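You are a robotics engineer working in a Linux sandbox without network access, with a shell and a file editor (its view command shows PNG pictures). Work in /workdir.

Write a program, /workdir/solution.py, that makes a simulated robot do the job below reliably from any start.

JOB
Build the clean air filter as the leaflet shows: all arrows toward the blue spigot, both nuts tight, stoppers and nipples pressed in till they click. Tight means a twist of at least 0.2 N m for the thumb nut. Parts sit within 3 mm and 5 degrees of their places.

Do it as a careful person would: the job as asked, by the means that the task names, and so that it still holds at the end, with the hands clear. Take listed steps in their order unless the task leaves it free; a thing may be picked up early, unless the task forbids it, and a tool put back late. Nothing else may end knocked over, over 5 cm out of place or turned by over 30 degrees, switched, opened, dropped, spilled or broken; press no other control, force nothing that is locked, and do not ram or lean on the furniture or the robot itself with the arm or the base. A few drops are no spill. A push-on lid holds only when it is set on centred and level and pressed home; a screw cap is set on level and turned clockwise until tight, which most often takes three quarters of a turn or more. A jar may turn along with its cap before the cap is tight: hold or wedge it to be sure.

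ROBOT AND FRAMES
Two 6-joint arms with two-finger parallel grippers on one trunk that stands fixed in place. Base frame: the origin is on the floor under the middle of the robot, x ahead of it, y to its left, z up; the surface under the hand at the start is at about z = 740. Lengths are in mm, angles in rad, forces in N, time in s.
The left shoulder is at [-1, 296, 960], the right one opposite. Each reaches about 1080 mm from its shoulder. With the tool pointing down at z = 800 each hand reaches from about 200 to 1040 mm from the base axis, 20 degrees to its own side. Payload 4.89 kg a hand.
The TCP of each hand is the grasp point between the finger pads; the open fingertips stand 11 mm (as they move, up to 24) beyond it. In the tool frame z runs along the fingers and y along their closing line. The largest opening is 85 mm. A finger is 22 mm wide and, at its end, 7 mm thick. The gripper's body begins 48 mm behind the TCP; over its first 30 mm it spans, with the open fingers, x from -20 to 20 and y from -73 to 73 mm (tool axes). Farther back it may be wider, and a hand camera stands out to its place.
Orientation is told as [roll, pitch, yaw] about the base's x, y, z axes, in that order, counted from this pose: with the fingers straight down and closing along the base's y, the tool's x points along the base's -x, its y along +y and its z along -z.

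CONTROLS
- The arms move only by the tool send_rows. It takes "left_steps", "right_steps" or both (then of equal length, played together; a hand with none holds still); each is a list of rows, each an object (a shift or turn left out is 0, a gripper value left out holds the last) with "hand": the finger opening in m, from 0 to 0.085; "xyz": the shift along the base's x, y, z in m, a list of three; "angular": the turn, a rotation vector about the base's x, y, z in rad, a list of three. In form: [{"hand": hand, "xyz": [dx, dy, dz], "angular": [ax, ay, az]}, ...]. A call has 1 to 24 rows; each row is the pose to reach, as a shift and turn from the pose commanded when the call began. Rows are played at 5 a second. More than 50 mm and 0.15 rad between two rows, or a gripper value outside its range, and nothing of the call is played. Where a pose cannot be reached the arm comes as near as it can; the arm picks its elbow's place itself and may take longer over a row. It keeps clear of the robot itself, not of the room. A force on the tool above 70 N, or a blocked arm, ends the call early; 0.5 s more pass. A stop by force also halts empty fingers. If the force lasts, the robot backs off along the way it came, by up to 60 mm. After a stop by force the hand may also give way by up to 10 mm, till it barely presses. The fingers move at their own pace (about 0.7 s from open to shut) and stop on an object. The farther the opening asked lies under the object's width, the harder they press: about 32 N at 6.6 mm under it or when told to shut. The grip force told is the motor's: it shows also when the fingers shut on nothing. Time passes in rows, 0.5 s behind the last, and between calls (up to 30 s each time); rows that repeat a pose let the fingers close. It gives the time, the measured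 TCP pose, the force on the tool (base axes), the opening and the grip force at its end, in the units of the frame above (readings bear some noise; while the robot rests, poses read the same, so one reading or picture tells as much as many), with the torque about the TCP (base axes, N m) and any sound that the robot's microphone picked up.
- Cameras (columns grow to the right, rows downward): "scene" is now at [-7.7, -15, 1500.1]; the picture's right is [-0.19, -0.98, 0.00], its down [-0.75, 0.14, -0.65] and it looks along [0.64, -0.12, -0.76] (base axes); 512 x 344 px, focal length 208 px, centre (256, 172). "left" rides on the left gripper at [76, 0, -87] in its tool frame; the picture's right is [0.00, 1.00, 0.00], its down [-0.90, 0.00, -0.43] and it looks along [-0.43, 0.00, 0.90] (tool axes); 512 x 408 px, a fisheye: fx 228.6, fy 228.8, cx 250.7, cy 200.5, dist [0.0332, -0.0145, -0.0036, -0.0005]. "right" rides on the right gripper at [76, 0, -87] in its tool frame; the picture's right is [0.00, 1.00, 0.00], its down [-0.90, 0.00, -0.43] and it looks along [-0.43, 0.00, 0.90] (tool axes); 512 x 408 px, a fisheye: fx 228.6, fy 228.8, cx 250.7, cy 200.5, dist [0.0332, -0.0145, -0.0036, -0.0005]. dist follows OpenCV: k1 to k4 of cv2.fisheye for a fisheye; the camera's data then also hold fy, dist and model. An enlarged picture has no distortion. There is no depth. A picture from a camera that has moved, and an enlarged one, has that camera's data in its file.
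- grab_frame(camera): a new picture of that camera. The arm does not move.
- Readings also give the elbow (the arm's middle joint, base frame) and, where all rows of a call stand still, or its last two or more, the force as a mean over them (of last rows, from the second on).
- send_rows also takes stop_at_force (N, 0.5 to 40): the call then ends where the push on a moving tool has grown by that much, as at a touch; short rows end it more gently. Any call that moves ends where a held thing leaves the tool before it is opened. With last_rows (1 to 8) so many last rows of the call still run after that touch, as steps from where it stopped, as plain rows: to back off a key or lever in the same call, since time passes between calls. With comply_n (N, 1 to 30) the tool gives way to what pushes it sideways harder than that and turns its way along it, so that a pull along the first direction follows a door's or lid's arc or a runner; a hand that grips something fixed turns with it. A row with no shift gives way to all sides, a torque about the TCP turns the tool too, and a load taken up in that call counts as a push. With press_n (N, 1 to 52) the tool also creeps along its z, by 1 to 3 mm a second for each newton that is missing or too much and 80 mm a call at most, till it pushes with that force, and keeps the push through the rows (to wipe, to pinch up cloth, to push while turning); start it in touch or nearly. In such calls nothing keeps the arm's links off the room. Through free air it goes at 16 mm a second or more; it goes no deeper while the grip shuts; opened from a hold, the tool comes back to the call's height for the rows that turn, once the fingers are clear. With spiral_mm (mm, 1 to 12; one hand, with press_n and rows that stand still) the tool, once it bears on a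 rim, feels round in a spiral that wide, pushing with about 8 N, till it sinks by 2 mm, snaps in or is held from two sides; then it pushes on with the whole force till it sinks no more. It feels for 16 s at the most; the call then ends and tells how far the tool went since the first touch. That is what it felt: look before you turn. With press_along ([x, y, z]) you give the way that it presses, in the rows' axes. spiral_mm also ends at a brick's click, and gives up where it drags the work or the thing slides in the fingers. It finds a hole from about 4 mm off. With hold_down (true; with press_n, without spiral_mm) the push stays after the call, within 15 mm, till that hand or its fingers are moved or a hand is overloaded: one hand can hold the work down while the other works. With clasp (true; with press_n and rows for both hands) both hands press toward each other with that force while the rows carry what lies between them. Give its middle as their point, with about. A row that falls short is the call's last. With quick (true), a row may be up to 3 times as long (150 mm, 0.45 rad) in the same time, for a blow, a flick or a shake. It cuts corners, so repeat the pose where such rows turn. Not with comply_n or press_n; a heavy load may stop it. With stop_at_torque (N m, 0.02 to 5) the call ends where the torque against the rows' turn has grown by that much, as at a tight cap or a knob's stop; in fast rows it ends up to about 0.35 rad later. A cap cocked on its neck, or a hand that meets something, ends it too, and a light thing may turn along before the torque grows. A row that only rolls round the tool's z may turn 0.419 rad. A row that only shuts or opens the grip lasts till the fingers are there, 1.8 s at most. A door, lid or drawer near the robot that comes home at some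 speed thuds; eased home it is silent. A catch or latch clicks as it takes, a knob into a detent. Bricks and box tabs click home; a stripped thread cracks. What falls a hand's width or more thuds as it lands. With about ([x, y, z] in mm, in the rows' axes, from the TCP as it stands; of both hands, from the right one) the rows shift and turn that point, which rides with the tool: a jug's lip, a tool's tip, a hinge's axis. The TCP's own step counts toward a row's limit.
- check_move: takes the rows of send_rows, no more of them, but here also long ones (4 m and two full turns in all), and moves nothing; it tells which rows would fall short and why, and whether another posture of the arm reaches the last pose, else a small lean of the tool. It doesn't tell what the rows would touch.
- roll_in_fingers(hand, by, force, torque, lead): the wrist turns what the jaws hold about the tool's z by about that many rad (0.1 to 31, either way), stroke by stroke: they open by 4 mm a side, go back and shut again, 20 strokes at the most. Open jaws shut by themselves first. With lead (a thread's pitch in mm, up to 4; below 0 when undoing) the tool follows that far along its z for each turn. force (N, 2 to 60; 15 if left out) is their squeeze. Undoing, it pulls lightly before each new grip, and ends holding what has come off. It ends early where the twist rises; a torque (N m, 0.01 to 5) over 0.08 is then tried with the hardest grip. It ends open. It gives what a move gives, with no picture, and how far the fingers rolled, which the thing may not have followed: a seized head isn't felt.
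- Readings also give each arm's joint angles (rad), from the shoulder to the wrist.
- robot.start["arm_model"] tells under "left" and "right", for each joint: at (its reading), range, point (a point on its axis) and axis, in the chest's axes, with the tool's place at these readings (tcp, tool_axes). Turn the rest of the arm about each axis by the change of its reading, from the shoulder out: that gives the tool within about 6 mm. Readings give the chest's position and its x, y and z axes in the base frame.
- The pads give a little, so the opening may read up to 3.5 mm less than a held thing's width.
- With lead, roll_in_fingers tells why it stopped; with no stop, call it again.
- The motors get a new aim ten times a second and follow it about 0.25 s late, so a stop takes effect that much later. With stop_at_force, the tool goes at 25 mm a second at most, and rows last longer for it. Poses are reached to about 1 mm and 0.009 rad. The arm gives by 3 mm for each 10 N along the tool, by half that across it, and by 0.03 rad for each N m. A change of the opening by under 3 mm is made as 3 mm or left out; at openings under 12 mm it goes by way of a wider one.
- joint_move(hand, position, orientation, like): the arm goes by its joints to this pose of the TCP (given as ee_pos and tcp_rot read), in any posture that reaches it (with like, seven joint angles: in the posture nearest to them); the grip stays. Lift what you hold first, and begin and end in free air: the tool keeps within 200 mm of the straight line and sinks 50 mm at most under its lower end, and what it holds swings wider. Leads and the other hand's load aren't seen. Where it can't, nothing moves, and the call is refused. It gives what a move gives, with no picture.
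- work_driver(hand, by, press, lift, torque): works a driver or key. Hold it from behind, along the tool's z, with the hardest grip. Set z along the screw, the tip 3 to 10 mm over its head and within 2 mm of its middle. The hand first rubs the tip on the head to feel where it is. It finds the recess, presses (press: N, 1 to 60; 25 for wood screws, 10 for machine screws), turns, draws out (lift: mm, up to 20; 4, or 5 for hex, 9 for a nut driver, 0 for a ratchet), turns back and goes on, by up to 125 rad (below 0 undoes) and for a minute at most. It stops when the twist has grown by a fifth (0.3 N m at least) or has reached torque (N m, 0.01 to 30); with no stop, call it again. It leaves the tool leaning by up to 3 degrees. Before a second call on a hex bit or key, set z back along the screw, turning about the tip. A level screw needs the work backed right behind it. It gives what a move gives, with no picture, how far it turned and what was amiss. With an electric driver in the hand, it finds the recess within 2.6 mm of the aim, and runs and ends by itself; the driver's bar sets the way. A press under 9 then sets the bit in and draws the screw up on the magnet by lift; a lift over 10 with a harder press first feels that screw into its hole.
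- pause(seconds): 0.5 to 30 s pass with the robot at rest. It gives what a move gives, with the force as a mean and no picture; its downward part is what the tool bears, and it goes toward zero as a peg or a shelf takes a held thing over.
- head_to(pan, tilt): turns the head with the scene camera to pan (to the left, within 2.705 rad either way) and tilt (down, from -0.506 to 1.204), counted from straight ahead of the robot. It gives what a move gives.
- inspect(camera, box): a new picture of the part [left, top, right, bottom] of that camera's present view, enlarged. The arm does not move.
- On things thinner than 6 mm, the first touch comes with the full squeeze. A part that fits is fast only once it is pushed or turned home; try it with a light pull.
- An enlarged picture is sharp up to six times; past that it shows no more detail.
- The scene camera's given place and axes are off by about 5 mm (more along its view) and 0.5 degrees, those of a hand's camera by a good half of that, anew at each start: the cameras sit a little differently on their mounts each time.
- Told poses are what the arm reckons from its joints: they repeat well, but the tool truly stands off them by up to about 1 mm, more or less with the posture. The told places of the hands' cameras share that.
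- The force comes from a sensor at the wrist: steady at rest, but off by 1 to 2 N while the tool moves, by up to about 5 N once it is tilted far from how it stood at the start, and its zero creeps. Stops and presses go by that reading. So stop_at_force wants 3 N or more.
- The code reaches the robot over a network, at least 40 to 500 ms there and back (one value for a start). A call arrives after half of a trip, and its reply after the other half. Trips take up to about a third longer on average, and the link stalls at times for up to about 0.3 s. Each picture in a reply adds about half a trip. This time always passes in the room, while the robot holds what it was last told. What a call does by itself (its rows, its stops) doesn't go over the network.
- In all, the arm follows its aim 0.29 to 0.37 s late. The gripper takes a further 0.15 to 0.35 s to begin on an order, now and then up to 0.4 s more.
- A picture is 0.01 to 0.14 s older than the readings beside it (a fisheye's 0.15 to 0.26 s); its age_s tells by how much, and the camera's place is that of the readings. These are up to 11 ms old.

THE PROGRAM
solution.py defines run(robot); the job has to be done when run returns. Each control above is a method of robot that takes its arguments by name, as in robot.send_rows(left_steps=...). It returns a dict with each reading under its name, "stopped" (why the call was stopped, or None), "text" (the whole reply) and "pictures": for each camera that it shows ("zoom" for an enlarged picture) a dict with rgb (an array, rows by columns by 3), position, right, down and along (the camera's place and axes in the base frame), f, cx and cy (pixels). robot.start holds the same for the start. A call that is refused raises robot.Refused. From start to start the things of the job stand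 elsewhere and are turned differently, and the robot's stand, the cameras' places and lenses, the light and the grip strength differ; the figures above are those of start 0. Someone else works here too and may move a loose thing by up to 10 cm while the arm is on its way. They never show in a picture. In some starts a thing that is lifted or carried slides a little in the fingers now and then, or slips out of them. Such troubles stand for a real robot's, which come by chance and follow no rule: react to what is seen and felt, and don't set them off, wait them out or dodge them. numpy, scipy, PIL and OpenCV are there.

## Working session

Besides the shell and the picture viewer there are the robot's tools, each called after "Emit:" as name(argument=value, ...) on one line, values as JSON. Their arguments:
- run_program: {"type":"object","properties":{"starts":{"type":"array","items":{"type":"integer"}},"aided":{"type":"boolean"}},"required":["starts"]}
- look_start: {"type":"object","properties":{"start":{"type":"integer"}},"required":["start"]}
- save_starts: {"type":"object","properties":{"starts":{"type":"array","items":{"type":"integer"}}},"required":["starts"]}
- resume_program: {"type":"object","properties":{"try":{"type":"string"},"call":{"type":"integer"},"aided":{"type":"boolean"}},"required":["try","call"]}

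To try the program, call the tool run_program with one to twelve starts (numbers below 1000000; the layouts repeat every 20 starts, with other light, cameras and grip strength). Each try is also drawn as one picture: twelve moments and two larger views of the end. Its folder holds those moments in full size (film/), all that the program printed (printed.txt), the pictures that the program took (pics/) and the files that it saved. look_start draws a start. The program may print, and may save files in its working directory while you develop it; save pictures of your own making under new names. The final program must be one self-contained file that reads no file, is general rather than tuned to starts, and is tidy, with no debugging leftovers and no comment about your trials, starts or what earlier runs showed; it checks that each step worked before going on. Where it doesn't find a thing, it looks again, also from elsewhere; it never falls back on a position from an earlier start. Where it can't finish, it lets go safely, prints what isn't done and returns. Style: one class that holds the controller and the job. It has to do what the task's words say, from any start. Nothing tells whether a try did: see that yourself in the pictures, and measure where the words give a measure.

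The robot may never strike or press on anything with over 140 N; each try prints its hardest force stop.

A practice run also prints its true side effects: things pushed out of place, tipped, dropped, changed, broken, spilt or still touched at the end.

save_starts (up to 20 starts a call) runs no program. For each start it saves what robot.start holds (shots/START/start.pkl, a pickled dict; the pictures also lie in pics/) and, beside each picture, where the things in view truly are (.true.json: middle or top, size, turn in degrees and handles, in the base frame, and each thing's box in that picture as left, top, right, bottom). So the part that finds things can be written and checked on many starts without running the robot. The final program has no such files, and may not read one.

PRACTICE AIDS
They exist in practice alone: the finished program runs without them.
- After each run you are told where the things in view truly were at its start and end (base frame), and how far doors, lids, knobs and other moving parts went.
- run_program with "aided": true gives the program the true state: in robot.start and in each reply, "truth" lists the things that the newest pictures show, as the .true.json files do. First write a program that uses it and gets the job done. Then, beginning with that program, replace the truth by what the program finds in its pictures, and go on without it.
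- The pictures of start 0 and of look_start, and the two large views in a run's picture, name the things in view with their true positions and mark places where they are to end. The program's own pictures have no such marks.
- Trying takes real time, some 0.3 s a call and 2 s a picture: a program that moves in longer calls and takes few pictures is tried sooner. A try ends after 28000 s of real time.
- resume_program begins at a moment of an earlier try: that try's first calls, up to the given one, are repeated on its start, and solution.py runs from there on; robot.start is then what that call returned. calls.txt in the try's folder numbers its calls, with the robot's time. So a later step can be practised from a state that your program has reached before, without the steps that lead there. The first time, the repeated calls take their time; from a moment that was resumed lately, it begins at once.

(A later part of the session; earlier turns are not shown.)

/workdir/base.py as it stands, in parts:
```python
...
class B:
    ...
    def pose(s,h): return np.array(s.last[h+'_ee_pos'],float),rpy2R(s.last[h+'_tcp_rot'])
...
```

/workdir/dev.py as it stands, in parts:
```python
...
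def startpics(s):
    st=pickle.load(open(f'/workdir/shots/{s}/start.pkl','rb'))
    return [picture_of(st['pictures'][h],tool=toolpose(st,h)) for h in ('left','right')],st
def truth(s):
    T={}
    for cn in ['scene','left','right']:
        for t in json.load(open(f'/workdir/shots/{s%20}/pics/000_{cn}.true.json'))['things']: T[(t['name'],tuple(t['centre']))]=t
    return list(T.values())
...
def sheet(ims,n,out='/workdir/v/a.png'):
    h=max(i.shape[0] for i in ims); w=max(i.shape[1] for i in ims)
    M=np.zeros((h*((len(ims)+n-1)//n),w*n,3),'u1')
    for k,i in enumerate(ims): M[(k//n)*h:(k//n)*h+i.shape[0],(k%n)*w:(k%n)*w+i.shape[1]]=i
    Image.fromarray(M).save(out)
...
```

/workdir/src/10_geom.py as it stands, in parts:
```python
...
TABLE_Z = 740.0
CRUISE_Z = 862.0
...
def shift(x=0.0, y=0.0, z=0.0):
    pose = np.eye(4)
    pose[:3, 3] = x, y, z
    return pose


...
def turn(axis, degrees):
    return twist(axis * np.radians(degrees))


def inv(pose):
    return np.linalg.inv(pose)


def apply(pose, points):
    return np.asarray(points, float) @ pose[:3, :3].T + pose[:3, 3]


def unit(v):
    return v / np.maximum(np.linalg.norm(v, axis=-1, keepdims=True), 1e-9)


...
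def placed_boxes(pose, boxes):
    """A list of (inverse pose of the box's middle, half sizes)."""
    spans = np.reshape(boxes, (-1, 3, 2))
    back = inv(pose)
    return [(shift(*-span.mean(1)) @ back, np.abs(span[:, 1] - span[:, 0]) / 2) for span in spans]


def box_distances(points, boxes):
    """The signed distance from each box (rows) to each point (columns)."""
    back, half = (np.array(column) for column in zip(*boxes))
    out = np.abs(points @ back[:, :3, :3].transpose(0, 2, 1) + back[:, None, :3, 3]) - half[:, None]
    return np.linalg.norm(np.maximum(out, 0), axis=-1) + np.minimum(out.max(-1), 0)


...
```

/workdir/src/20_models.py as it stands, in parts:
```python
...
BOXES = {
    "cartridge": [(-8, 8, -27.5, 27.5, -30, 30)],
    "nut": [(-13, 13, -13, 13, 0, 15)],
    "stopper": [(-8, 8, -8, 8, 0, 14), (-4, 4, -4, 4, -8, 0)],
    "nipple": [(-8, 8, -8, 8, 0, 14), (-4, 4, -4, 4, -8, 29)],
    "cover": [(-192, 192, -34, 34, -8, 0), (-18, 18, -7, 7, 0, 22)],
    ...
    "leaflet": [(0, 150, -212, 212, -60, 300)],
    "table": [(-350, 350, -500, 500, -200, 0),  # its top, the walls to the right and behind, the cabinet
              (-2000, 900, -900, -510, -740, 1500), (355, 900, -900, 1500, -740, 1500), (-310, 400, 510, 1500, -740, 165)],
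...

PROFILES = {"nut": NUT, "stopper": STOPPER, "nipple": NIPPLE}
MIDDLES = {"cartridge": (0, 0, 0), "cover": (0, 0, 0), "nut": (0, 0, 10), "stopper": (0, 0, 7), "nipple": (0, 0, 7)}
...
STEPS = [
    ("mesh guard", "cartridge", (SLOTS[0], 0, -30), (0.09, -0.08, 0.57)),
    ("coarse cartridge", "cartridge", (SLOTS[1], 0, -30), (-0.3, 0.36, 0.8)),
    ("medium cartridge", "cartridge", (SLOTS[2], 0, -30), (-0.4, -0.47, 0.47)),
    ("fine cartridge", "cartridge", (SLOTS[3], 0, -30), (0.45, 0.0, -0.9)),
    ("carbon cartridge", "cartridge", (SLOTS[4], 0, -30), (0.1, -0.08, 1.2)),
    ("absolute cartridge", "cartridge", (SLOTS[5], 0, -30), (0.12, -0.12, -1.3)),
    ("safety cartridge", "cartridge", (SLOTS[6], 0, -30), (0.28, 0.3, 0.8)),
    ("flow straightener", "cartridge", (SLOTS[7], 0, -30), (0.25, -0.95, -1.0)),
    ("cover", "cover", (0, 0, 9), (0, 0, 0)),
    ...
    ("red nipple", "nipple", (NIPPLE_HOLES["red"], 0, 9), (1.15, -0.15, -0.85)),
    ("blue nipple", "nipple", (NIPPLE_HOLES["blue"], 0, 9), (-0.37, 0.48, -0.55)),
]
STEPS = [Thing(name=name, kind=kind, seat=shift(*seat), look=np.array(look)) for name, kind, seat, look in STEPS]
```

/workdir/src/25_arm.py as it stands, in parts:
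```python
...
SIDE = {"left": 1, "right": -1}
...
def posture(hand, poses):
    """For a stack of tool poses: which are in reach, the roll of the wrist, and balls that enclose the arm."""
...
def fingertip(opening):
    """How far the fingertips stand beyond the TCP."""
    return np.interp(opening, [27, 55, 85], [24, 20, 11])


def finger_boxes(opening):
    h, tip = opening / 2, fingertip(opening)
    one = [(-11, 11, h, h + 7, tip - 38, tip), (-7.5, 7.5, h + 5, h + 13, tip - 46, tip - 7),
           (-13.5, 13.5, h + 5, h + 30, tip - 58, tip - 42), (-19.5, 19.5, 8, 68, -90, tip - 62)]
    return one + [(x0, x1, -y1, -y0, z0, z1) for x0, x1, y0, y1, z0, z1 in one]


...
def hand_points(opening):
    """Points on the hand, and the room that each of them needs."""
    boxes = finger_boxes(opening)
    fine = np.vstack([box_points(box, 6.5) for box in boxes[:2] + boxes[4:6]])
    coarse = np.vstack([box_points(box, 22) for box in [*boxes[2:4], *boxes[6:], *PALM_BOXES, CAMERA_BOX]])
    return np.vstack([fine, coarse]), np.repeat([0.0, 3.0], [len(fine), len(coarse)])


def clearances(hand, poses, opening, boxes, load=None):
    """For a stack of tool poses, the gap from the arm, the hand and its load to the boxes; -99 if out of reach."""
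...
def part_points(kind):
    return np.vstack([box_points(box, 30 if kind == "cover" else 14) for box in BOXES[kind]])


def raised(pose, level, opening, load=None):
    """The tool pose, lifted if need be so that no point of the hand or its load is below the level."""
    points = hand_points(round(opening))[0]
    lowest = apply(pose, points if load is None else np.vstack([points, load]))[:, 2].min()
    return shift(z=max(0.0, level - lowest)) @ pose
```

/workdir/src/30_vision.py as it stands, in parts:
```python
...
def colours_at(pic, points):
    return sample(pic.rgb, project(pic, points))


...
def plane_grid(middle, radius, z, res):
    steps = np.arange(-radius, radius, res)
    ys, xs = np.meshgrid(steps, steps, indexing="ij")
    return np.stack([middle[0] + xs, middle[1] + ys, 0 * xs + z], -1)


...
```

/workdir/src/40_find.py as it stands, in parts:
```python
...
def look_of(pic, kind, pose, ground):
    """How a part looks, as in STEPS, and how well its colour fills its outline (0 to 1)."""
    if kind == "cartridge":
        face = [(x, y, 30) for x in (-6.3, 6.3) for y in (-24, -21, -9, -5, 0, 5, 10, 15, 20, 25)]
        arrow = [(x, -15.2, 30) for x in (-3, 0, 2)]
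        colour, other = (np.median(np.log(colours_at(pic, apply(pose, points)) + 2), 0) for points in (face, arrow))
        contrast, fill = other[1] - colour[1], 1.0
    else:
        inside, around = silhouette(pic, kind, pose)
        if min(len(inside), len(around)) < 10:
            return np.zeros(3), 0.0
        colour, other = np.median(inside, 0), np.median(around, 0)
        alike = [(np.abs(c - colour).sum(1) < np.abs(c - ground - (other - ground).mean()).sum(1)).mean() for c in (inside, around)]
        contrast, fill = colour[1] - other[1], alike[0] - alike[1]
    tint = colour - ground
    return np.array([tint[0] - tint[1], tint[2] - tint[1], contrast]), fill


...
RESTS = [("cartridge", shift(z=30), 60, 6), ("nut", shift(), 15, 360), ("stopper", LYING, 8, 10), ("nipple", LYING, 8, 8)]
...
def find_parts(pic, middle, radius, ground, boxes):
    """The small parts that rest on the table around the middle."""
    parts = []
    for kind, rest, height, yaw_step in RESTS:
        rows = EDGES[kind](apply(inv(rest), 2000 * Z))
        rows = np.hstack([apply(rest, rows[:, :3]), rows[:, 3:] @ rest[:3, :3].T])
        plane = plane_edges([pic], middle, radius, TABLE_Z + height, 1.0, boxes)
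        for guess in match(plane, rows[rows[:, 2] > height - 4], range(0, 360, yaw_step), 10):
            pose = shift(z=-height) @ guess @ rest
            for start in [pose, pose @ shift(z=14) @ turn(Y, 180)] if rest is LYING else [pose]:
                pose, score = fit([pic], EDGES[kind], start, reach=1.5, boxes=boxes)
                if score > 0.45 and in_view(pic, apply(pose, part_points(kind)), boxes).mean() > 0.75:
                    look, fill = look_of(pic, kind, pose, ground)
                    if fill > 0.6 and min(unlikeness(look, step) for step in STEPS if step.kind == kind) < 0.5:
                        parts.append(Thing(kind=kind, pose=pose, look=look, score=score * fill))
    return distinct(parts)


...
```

```bash
cd /workdir && python - <<'EOF'
s=open('src/20_models.py').read()
for a,b in [("(0.28, 0.3, 0.8)","(0.4, 0.42, 0.95)"),("(-0.4, -0.47, 0.47)","(-0.55, -0.6, 0.55)"),("(0.25, -0.95, -1.0)","(0.27, -1.12, -1.15)"),
            ("(-0.3, 0.36, 0.8)","(-0.23, 0.37, 0.75)"),("(0.1, -0.08, 1.2)","(0.1, -0.08, 1.25)"),("(-0.37, 0.48, -0.55)","(-0.43, 0.47, -0.35)"),("(0.45, 0.0, -0.9)","(0.5, 0.0, -0.9)"),
            ("(-350, 350, -500, 500, -200, 0),","(-350, 350, -500, 500, -200, -2),")]:
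    assert a in s,a; s=s.replace(a,b)
open('src/20_models.py','w').write(s)
s=open('src/40_find.py').read()
s=s.replace("contrast, fill = other[1] - colour[1], 1.0","contrast = other[1] - colour[1]\n        fill = float(abs(contrast) > 0.2)")
s=s.replace("if step.kind == kind) < 0.5:","if step.kind == kind) < 0.6:")
open('src/40_find.py','w').write(s)
EOF
cat > src/45_grasps.py <<'EOF'
# ---------------------------------------------------------------- grasps

def grasps_of(kind, pose):
    """Ways to grasp a part that rests at the pose: the tool's pose in the part's frame, and what each costs."""
    x, y, z = pose[:3, :3].T
    if kind == "cartridge":
        sides = [(x, 16, 0), (y, 55, 3)]
    elif kind == "cover":
        sides = [(x, 36, 0)]
    elif kind == "nut":
        sides = [(turn(Z, a)[:3, 0], 26, 0) for a in range(0, 180, 20)]
    else:
        sides = [(unit(np.cross(Z, z)), 16, 0)]
    grasps = []
    for (across, width, cost), tilt, flip in product(sides, (0, 15, -15, 30, -30, 40, -40, 50, -50), (1, -1)):
        ahead = turn(across, tilt)[:3, :3] @ -Z
        sin, cos = abs(np.sin(np.radians(tilt))), np.cos(np.radians(tilt))
        if kind in ("stopper", "nipple"):
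            tip = pose[:3, 3] + z * (11 * cos - 2 if tilt > 0 else 7) + Z * (11 * sin - 7)
            awkward = abs(tilt - 40) / 10
        else:
            top, depth, free = {"cartridge": (30, 19, 40), "cover": (22, 18, 19), "nut": (10, 7, 8.5)}[kind]
            tip = apply(pose, (0, 0, top)) + ahead * min(depth, (free - 11 * sin) / cos)
            awkward = abs(tilt) / 8
        tool = shift(*(tip - fingertip(width) * ahead))
        tool[:3, :3] = np.stack([np.cross(flip * across, ahead), flip * across, ahead], 1)
        grasps += [Thing(pose=inv(pose) @ tool, width=width, opening=width + gap, cost=cost + awkward + extra)
                   for gap, extra in ((14, 0), (7, 2))]
    return sorted(grasps, key=lambda grasp: grasp.cost)


def spins(kind, pose):
    """The poses that are as good as this one for an upright part."""
    return [pose @ turn(Z, a) for a in range(0, 360, 20)] if kind in PROFILES else [pose]


def hover_over(pose, opening, load=None):
    """The tool pose above a grasp or a release from which the camera checks it."""
    return raised(shift(z=30) @ pose, TABLE_Z + 78, opening, load)


def visit_cost(hand, pose, opening, boxes):
    """How tight it is for the hand to come straight down to the pose; infinite if it cannot."""
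    if clearances(hand, pose[None], opening, boxes)[0] < 0.5:
        return np.inf
    top = raised(shift(z=70) @ pose, CRUISE_Z, opening)
    column = np.array([*(shift(z=z) @ pose for z in (6, 18, 35, 60)), top])
    gap = clearances(hand, column, opening, boxes).min()
    roll = abs(posture(hand, pose[None])[1][0])
    return np.inf if gap < 1.5 else max(0.0, 7 - gap) + 0.3 * roll


def release_cost(hand, kind, tool, width, boxes, seated):
    """Like visit_cost, for letting go of a part; a nut on its stud also needs the upright hand to turn."""
    if not seated:
        return visit_cost(hand, tool, width + 14, boxes)
    if kind == "nut":
        circling = np.array([tool @ turn(Z, a) for a in range(0, 360, 40)])
        gaps = clearances(hand, circling, width + 12, boxes)
        if tool[2, 2] > -0.9997 or gaps[gaps > -99].min(initial=99) < 0.5:
            return np.inf
    if kind in ("stopper", "nipple"):
        tool = shift(z=4) @ tool
    return visit_cost(hand, tool, width + 7, boxes)


def best_transfer(part, targets, boxes, seated, active):
    """The best hand, grasp and target for carrying a part to one of the target poses, or None."""
    best = Thing(cost=np.inf)
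    for grasp, hand in product(grasps_of(part.kind, part.pose), SIDE):
        cost = grasp.cost + 1.5 * (hand != active)
        cost += visit_cost(hand, part.pose @ grasp.pose, grasp.opening, boxes) if cost < best.cost else np.inf
        for target in targets if cost < best.cost else []:
            total = cost + release_cost(hand, part.kind, target @ grasp.pose, grasp.width, boxes, seated)
            if total < best.cost:
                best = Thing(hand=hand, grasp=grasp, target=target, seated=seated, cost=total)
            if total < cost + 0.3:
                break
    return best if best.cost < np.inf else None


def free_spots(table, boxes, near):
    """Places on the table with much room around them, the best first."""
    spots = apply(table, [(x, y, 0) for x, y in product(range(-290, 60, 20), range(-360, 380, 20))])
    room = box_distances(spots + 90 * Z, boxes).min(0)
    low = [box for box in boxes if inv(box[0])[2, 3] > TABLE_Z]
    room = np.minimum(room, box_distances(spots + 10 * Z, low).min(0))
    merit = room - 0.03 * np.linalg.norm(spots - near, axis=1) - 0.05 * np.linalg.norm(spots[:, :2] - (520, -50), axis=1)
    chosen = []
    for i in np.argsort(-merit):
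        if room[i] > 42 and all(np.linalg.norm(spots[i] - spot) > 70 for spot in chosen):
            chosen.append(spots[i])
    return chosen[:8]


def best_relay(part, targets, boxes, table, active):
    """A transfer to a free place from which the part can then be brought to its seat, or None."""
    rest = next(rest for kind, rest, *_ in RESTS if kind == part.kind)
    for spot in free_spots(table, boxes, part.pose[:3, 3]):
        best = None
        for yaw in range(0, 360, 45):
            laid = shift(*spot) @ turn(Z, yaw) @ rest
            first = best_transfer(part, [laid], boxes, False, active)
            second = first and best_transfer(Thing(kind=part.kind, pose=laid), targets, boxes, True, first.hand)
            if second:
                first.cost += second.cost
                best = min(best or first, first, key=lambda plan: plan.cost)
        if best:
            return best
    return None


EOF
cat > t5.py <<'EOF'
from dev import *
import sys
TAB={0:(750,-135),1:(752,-78),2:(750,-129),3:(700,-80),4:(801,-82),5:(752,-130),6:(750,-80),7:(748,-76),8:(802,-132),9:(751,-185),10:(708,-79),11:(652,-180),12:(653,-178),13:(651,-176),14:(751,-76),15:(798,-77),16:(751,-79),17:(752,-131),18:(802,-80),19:(750,-79)}
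LF={0:(122,48,-2),1:(94,-99,3),2:(105,-52,2),3:(111,48,-7),5:(95,73,2),7:(94,86,2),8:(100,43,-6),9:(92,-8,-5),10:(110,43,0),12:(132,-18,0),13:(102,-81,6),15:(114,39,-2),16:(106,55,-6),19:(107,18,-1)}
NAME={'housing cover':'cover','blanking stopper':'stopper'}
for s in map(int,sys.argv[1:]):
    tab=shift(*TAB[s],740); lf=LF.get(s,(125,0,0))
    things=[Thing(kind='table',pose=tab),Thing(kind='leaflet',pose=tab@shift(lf[0],lf[1],4)@turn(Z,lf[2])@turn(Y,29)),Thing(kind='block',pose=tab@shift(-157,0,16)@turn(Z,90))]
    loose=[]; nip=['red nipple','blue nipple']
    for t in truth(s):
        n=NAME.get(t['name'],t['name']); T=shift(*t['centre'])@turn(Z,t['yaw'])
        if n=='filter housing': H=shift(z=25)@T; things.append(Thing(kind='housing',pose=H)); continue
        if n=='pressure nipple': n=nip.pop()
        k=[x.kind for x in STEPS if x.name==n][0]
        T={'cartridge':T,'cover':shift(z=-7)@T,'nut':shift(z=-7)@T,'stopper':T@turn(Y,-90)@shift(z=-3),'nipple':T@turn(Y,90)@shift(z=-10.5)}[k]
        loose.append(Thing(kind=k,pose=T,name=n))
    act='left'; out=[]; t0=time.time()
    for st in STEPS:
        c=[p for p in loose if p.name==st.name]; seat=H@st.seat
        if c:
            p=c[0]; loose=[q for q in loose if q is not p]
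            boxes=[b for t in things+loose for b in placed_boxes(t.pose,BOXES[t.kind])]
            pl=best_transfer(p,spins(st.kind,seat),boxes,True,act); tag=''
            if not pl: pl=best_relay(p,spins(st.kind,seat),boxes,tab,act); tag='RELAY'
            if pl:
                act=pl.hand; g=p.pose@pl.grasp.pose
                out.append(f"{st.name[:4]}:{tag}{pl.hand[0]}{np.degrees(np.arccos(min(1,-g[2,2]))):.0f}/{pl.cost:.0f}")
            else: out.append(f'{st.name[:4]}:NONE{p.pose[:2,3].round()}')
        things.append(Thing(kind=st.kind,pose=seat))
    print(s,' '.join(out),f'{time.time()-t0:.0f}s',flush=True)
EOF
(timeout 550 python t5.py 0 1 2 3 4 5 6 7 8 9 > v/o1.txt 2>&1 &  timeout 550 python t5.py 10 11 12 13 14 15 16 17 18 19 > v/o2.txt 2>&1; wait); cat v/o1.txt v/o2.txt
```

```text
0 mesh:r0/4 coar:l0/4 medi:RELAYr15/11 fine:l0/3 carb:r0/3 abso:r0/2 safe:r0/2 flow:r0/3 cove:r0/0 thum:r0/0 stop:r40/1 stop:r40/1 stop:r40/1 red :l30/6 blue:l40/1 4s
1 mesh:r0/4 coar:r0/2 medi:r0/2 fine:r0/2 carb:r15/4 abso:r0/2 safe:RELAYr30/9 flow:l0/5 cove:l0/0 thum:l0/0 stop:NONE[ 580. -403.] stop:l40/2 stop:l40/1 red :NONE[788. -67.] blue:l15/6 25s
2 mesh:l0/3 coar:l0/2 medi:r30/8 fine:l0/4 carb:r0/3 abso:r0/2 safe:r40/10 flow:r0/3 cove:r0/0 thum:r0/0 stop:r40/0 stop:r40/0 stop:r15/3 red :RELAYr0/5 blue:r40/0 8s
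3 mesh:r30/9 coar:l0/3 medi:l0/2 fine:l0/2 carb:l0/2 abso:l0/2 safe:r0/5 flow:l0/5 cove:l0/0 thum:l0/0 stop:l15/3 stop:l15/3 stop:r30/3 red :RELAYr0/5 blue:r40/1 6s
4 mesh:RELAYr15/12 coar:r0/2 medi:r0/2 fine:r0/2 carb:r30/6 abso:l0/4 safe:r0/3 flow:r0/3 cove:r0/1 thum:l0/2 stop:r15/4 stop:r30/1 stop:r15/7 red :r40/0 blue:r40/1 6s
5 mesh:r15/6 coar:r0/2 medi:r30/8 fine:r0/2 carb:r0/2 abso:r0/2 safe:r0/2 flow:RELAYl0/6 cove:l0/0 thum:l0/0 stop:NONE[ 808. -317.] stop:r15/7 stop:NONE[ 656. -392.] red :r40/1 blue:RELAYr15/3 31s
6 mesh:RELAYr30/14 coar:r0/2 medi:r0/2 fine:l0/3 carb:r0/4 abso:r0/2 safe:r0/2 flow:r0/3 cove:r0/0 thum:r0/0 stop:r40/0 stop:r40/0 stop:r15/3 red :l30/4 blue:l40/3 5s
7 mesh:r0/5 coar:r0/2 medi:r0/2 fine:r0/2 carb:r0/2 abso:r0/2 safe:RELAYr0/3 flow:r0/3 cove:r0/0 thum:l0/2 stop:l40/0 stop:l40/0 stop:r40/2 red :r40/1 blue:NONE[630. -20.] 13s
8 mesh:l0/3 coar:l0/2 medi:r30/8 fine:l0/3 carb:r0/4 abso:r0/2 safe:RELAYr30/9 flow:r0/3 cove:r0/0 thum:l0/2 stop:r15/5 stop:NONE[734. 109.] stop:r40/0 red :NONE[829. -43.] blue:r40/1 26s
9 mesh:r0/5 coar:r0/2 medi:r40/9 fine:r0/2 carb:r0/2 abso:r0/2 safe:r0/2 flow:r0/3 cove:r0/0 thum:r0/0 stop:r40/0 stop:r40/0 stop:r15/3 red :r40/0 blue:r30/3 3s
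10 mesh:r0/5 coar:r0/2 medi:r0/2 fine:r0/2 carb:r0/2 abso:r0/2 safe:r15/4 flow:r0/3 cove:r0/1 thum:r0/0 stop:r30/1 stop:r40/1 stop:NONE[ 633. -344.] red :RELAYr0/5 blue:r40/0 13s
11 mesh:r0/4 coar:r0/2 medi:r0/2 fine:r0/2 carb:r40/9 abso:l0/4 safe:r0/3 flow:r0/3 cove:r0/0 thum:r0/0 stop:r40/0 stop:r40/0 stop:r40/0 red :r40/1 blue:NONE[ 684. -130.] 12s
12 mesh:r30/8 coar:r0/2 medi:r0/2 fine:r0/2 carb:r0/2 abso:r0/2 safe:r0/2 flow:r0/3 cove:r0/1 thum:r0/0 stop:r40/0 stop:NONE[ 531. -363.] stop:r40/1 red :NONE[ 525. -143.] blue:r30/2 21s
13 mesh:RELAYr15/10 coar:r0/2 medi:r0/2 fine:r0/2 carb:r0/2 abso:r0/2 safe:r0/2 flow:r0/3 cove:r0/0 thum:r0/0 stop:r40/0 stop:r40/0 stop:r30/1 red :l40/4 blue:l50/1 4s
14 mesh:r0/4 coar:r0/2 medi:r0/2 fine:r0/2 carb:r40/9 abso:r0/2 safe:r0/2 flow:r0/3 cove:r0/0 thum:r0/0 stop:r40/0 stop:l15/9 stop:r15/6 red :r40/0 blue:r40/1 3s
15 mesh:r0/5 coar:RELAYl15/11 medi:r0/3 fine:l0/4 carb:r0/4 abso:r0/2 safe:r0/2 flow:r0/3 cove:r0/0 thum:r0/0 stop:r30/2 stop:NONE[ 676. -224.] stop:NONE[850.  21.] red :r40/1 blue:RELAYr15/10 23s
16 mesh:r15/6 coar:r0/2 medi:r0/2 fine:r0/2 carb:r15/4 abso:r0/2 safe:r0/2 flow:l0/5 cove:l0/0 thum:RELAYl15/2 stop:l40/1 stop:NONE[789.  33.] stop:l40/0 red :NONE[633.  14.] blue:NONE[ 560. -117.] 61s
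17 mesh:r0/4 coar:l0/3 medi:r15/5 fine:r0/2 carb:r15/4 abso:l0/4 safe:r0/4 flow:r0/3 cove:r0/0 thum:r0/0 stop:r40/1 stop:r40/0 stop:r40/0 red :r40/1 blue:RELAYr15/3 6s
18 mesh:l0/3 coar:l0/2 medi:r15/6 fine:r0/2 carb:r0/2 abso:l0/4 safe:RELAYr30/11 flow:l15/7 cove:l0/0 thum:l0/0 stop:NONE[ 680. -132.] stop:l50/2 stop:l40/0 red :l30/2 blue:l50/2 10s
19 mesh:l0/3 coar:l0/2 medi:r30/7 fine:r0/2 carb:r30/6 abso:r0/2 safe:r0/3 flow:r0/3 cove:r0/1 thum:r0/0 stop:r15/4 stop:NONE[ 801. -223.] stop:NONE[612.  68.] red :NONE[793. -97.] blue:r30/3 25s
```

```bash
cd /workdir && python - <<'EOF'
s=open('src/25_arm.py').read()
s=s.replace('''(-13.5, 13.5, h + 5, h + 30, tip - 58, tip - 42), (-19.5, 19.5, 8, 68, -90, tip - 62)]''','''(-13.5, 13.5, h + 5, h + 30, tip - 58, tip - 42), (-19.5, 19.5, 8, 48 + h / 2, -58, tip - 60),
           (-19.5, 19.5, 8, 68, -90, -58)]''')
s=s.replace("for box in boxes[:2] + boxes[4:6]])","for box in boxes[:2] + boxes[5:7]])").replace("[*boxes[2:4], *boxes[6:],","[*boxes[2:5], *boxes[7:],")
open('src/25_arm.py','w').write(s)
s=open('src/45_grasps.py').read()
a=s.index('def grasps_of'); b=s.index('def spins')
s=s[:a]+'''def grasps_of(kind, pose):
    """Ways to grasp a part that rests at the pose: the tool's pose in the part's frame, and what each costs."""
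    x, y, z = pose[:3, :3].T
    # Each hold: closing line, width, cost, the point aimed at, and how far beyond it the tips may go.
    if kind == "cartridge":
        holds = [(x, 16, 0, 30, 19), (y, 55, 3, 30, 19)]
    elif kind == "cover":
        holds = [(x, 36, 0, 22, 18)]
    elif kind == "nut":
        holds = [(turn(Z, a)[:3, 0], 26, 0, 10, 7) for a in range(0, 180, 20)]
    else:
        length = PROFILES[kind][-1][0] + 8
        holds = [(unit(np.cross(Z, z)), 16, 0, 7, 7), (z, length, 5, length / 2 - 8, 7)]
    grasps = []
    for (across, width, cost, aim, depth), tilt in product(holds, (0, 15, -15, 30, -30, 40, -40, 50, -50)):
        ahead, middle = turn(across, tilt)[:3, :3] @ -Z, apply(pose, aim * Z)
        sin, cos = abs(np.sin(np.radians(tilt))), np.cos(np.radians(tilt))
        floor = apply(pose, part_points(kind))[:, 2].min() + (10 if kind == "cover" else 1)
        tip = middle + ahead * min(depth, (middle[2] - floor - 11 * sin) / cos)
        awkward = abs(tilt) / 8
        if kind in PLUGS and width == 16 and tilt > 0:
            tip, awkward = pose[:3, 3] + z * (11 * cos - 2) + Z * (11 * sin - 7), abs(tilt - 40) / 10
        for flip, (gap, tight) in product((1, -1), ((14, 0), (7, 2))):
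            tool = shift(*(tip - fingertip(width) * ahead))
            tool[:3, :3] = np.stack([np.cross(flip * across, ahead), flip * across, ahead], 1)
            grasps.append(Thing(pose=inv(pose) @ tool, width=width, opening=width + gap, cost=cost + awkward + tight))
    return grasps


'''+s[b:]
s=s.replace('if kind in ("stopper", "nipple"):\n        tool','if kind in PLUGS:\n        tool')
a=s.index('def best_transfer'); b=s.index('def free_spots')
s=s[:a]+'''def possible_picks(kind, pose, boxes, active):
    """The hands and grasps that can take a part from the pose, the best first."""
    picks = [Thing(hand=hand, grasp=grasp, cost=grasp.cost + 1.5 * (hand != active)
                   + visit_cost(hand, pose @ grasp.pose, grasp.opening, boxes))
             for grasp, hand in product(grasps_of(kind, pose), SIDE)]
    return sorted((pick for pick in picks if pick.cost < np.inf), key=lambda pick: pick.cost)


def best_transfer(kind, picks, targets, boxes, seated):
    """The best of the picks for bringing a part to one of the target poses, or None."""
    best = Thing(cost=np.inf)
    for pick, target in product(picks, targets):
        if pick.cost < best.cost - 0.3:
            cost = pick.cost + release_cost(pick.hand, kind, target @ pick.grasp.pose, pick.grasp.width, boxes, seated)
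            if cost < best.cost:
                best = Thing(hand=pick.hand, grasp=pick.grasp, target=target, seated=seated, cost=cost)
    return best if best.cost < np.inf else None


'''+s[b:]
a=s.index('def best_relay')
s=s[:a]+'''def best_relay(kind, picks, targets, boxes, spots):
    """A transfer to a free place from which the part can then be brought to its seat, or None."""
    rest = next(rest for rest_kind, rest, *_ in RESTS if rest_kind == kind)
    for spot in spots:
        plans = []
        for yaw in range(0, 360, 45):
            laid = shift(*spot) @ turn(Z, yaw) @ rest
            first = best_transfer(kind, picks, [laid], boxes, False)
            second = first and best_transfer(kind, possible_picks(kind, laid, boxes, first.hand), targets, boxes, True)
            if second:
                first.cost += second.cost
                plans.append(first)
        if plans:
            return min(plans, key=lambda plan: plan.cost)
    return None


'''
open('src/45_grasps.py','w').write(s)
s=open('src/20_models.py').read()
s=s.replace('PROFILES = {','PLUGS = ("stopper", "nipple")\nPROFILES = {')
open('src/20_models.py','w').write(s)
s=open('t5.py').read()
s=s.replace("pl=best_transfer(p,spins(st.kind,seat),boxes,True,act)","pk=possible_picks(p.kind,p.pose,boxes,act); pl=best_transfer(p.kind,pk,spins(st.kind,seat),boxes,True)")
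s=s.replace("best_relay(p,spins(st.kind,seat),boxes,tab,act)","best_relay(p.kind,pk,spins(st.kind,seat),boxes,free_spots(tab,boxes,p.pose[:3,3]))")
s=s.replace("out.append(f\"{st.name[:4]}:{tag}","(tag or pl.cost>7) and out.append(f\"{st.name[:4]}:{tag}w{pl.grasp.width}")
open('t5.py','w').write(s)
EOF
(timeout 550 python t5.py 0 1 2 3 4 5 6 7 8 9 > v/o1.txt 2>&1 &  timeout 550 python t5.py 10 11 12 13 14 15 16 17 18 19 > v/o2.txt 2>&1; wait); cat v/o1.txt v/o2.txt
```

```text
0 medi:RELAYw55r15/11 11s
1 safe:RELAYw55r30/9 stop:NONE[ 580. -403.] red :RELAYw37l0/7 22s
2 medi:w16r30/8 safe:w16r40/10 red :RELAYw16r0/1 24s
3 mesh:w16r30/9 red :RELAYw16r0/1 18s
4 mesh:RELAYw55r15/12 11s
5 medi:w16r30/8 flow:RELAYw16l0/6 stop:NONE[ 808. -317.] stop:w16r15/7 stop:NONE[ 656. -392.] blue:RELAYw16r0/1 29s
6 mesh:RELAYw55r30/14 12s
7 safe:RELAYw16r0/3 blue:RELAYw37r15/14 22s
8 medi:w16r30/8 safe:RELAYw55r30/9 stop:NONE[734. 109.] red :RELAYw37r0/6 20s
9 medi:w16r40/9 10s
10 stop:NONE[ 633. -344.] red :RELAYw16r0/1 27s
11 carb:w16r40/9 blue:RELAYw37r0/6 20s
12 mesh:w16r30/8 stop:NONE[ 531. -363.] red :NONE[ 525. -143.] 12s
13 mesh:RELAYw55r15/10 16s
14 carb:w16r40/9 11s
15 coar:RELAYw55l15/10 stop:NONE[ 676. -224.] stop:NONE[850.  21.] blue:RELAYw16r15/3 21s
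16 thum:RELAYw26l15/2 stop:NONE[789.  33.] red :NONE[633.  14.] blue:RELAYw37l50/13 69s
17 blue:RELAYw16r0/1 17s
18 safe:RELAYw55r30/11 stop:NONE[ 680. -132.] 7s
19 medi:w16r30/7 stop:NONE[612.  68.] red :RELAYw37r0/6 18s
```

```bash
cd /workdir && sed -i "s/'stopper':T@turn(Y,-90)@shift(z=-3)/'stopper':T@turn(Z,180)@turn(Y,90)@shift(z=-3)/" t5.py && (timeout 550 python t5.py 1 5 8 10 18 > v/o1.txt 2>&1 &  timeout 550 python t5.py 12 15 16 19 > v/o2.txt 2>&1; wait); cat v/o1.txt v/o2.txt; python - <<'EOF'
from dev import *
ims=[]
for s in (12,16):
    pics,_=startpics(s); g=plane_grid((580,-80),220,748,0.7)[::-1,::-1].transpose(1,0,2)
    for p in pics: ims.append(colours_at(p,np.ascontiguousarray(g)).astype('u1'))
sheet(ims,2)
EOF
```

```text
1 safe:RELAYw55r30/9 stop:RELAYw16r0/2 red :RELAYw37r0/6 24s
5 medi:w16r30/8 flow:RELAYw16l0/6 stop:RELAYw16r0/2 stop:RELAYw16r30/4 blue:RELAYw16r0/1 39s
8 medi:w16r30/8 safe:RELAYw55r30/9 stop:RELAYw16r0/1 red :RELAYw37r0/6 29s
10 stop:RELAYw22r0/6 red :RELAYw16r0/1 33s
18 safe:RELAYw55r30/11 stop:NONE[ 680. -132.] 7s
12 mesh:w16r30/8 stop:RELAYw22r15/7 red :NONE[ 525. -143.] 17s
15 coar:RELAYw55l15/10 stop:RELAYw22r15/7 stop:RELAYw16l0/2 blue:RELAYw16r15/4 33s
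16 thum:RELAYw26l15/2 stop:RELAYw16l15/2 red :NONE[633.  14.] blue:RELAYw37l50/13 79s
19 medi:w16r30/7 stop:RELAYw22r0/6 red :RELAYw37r0/6 22s
```

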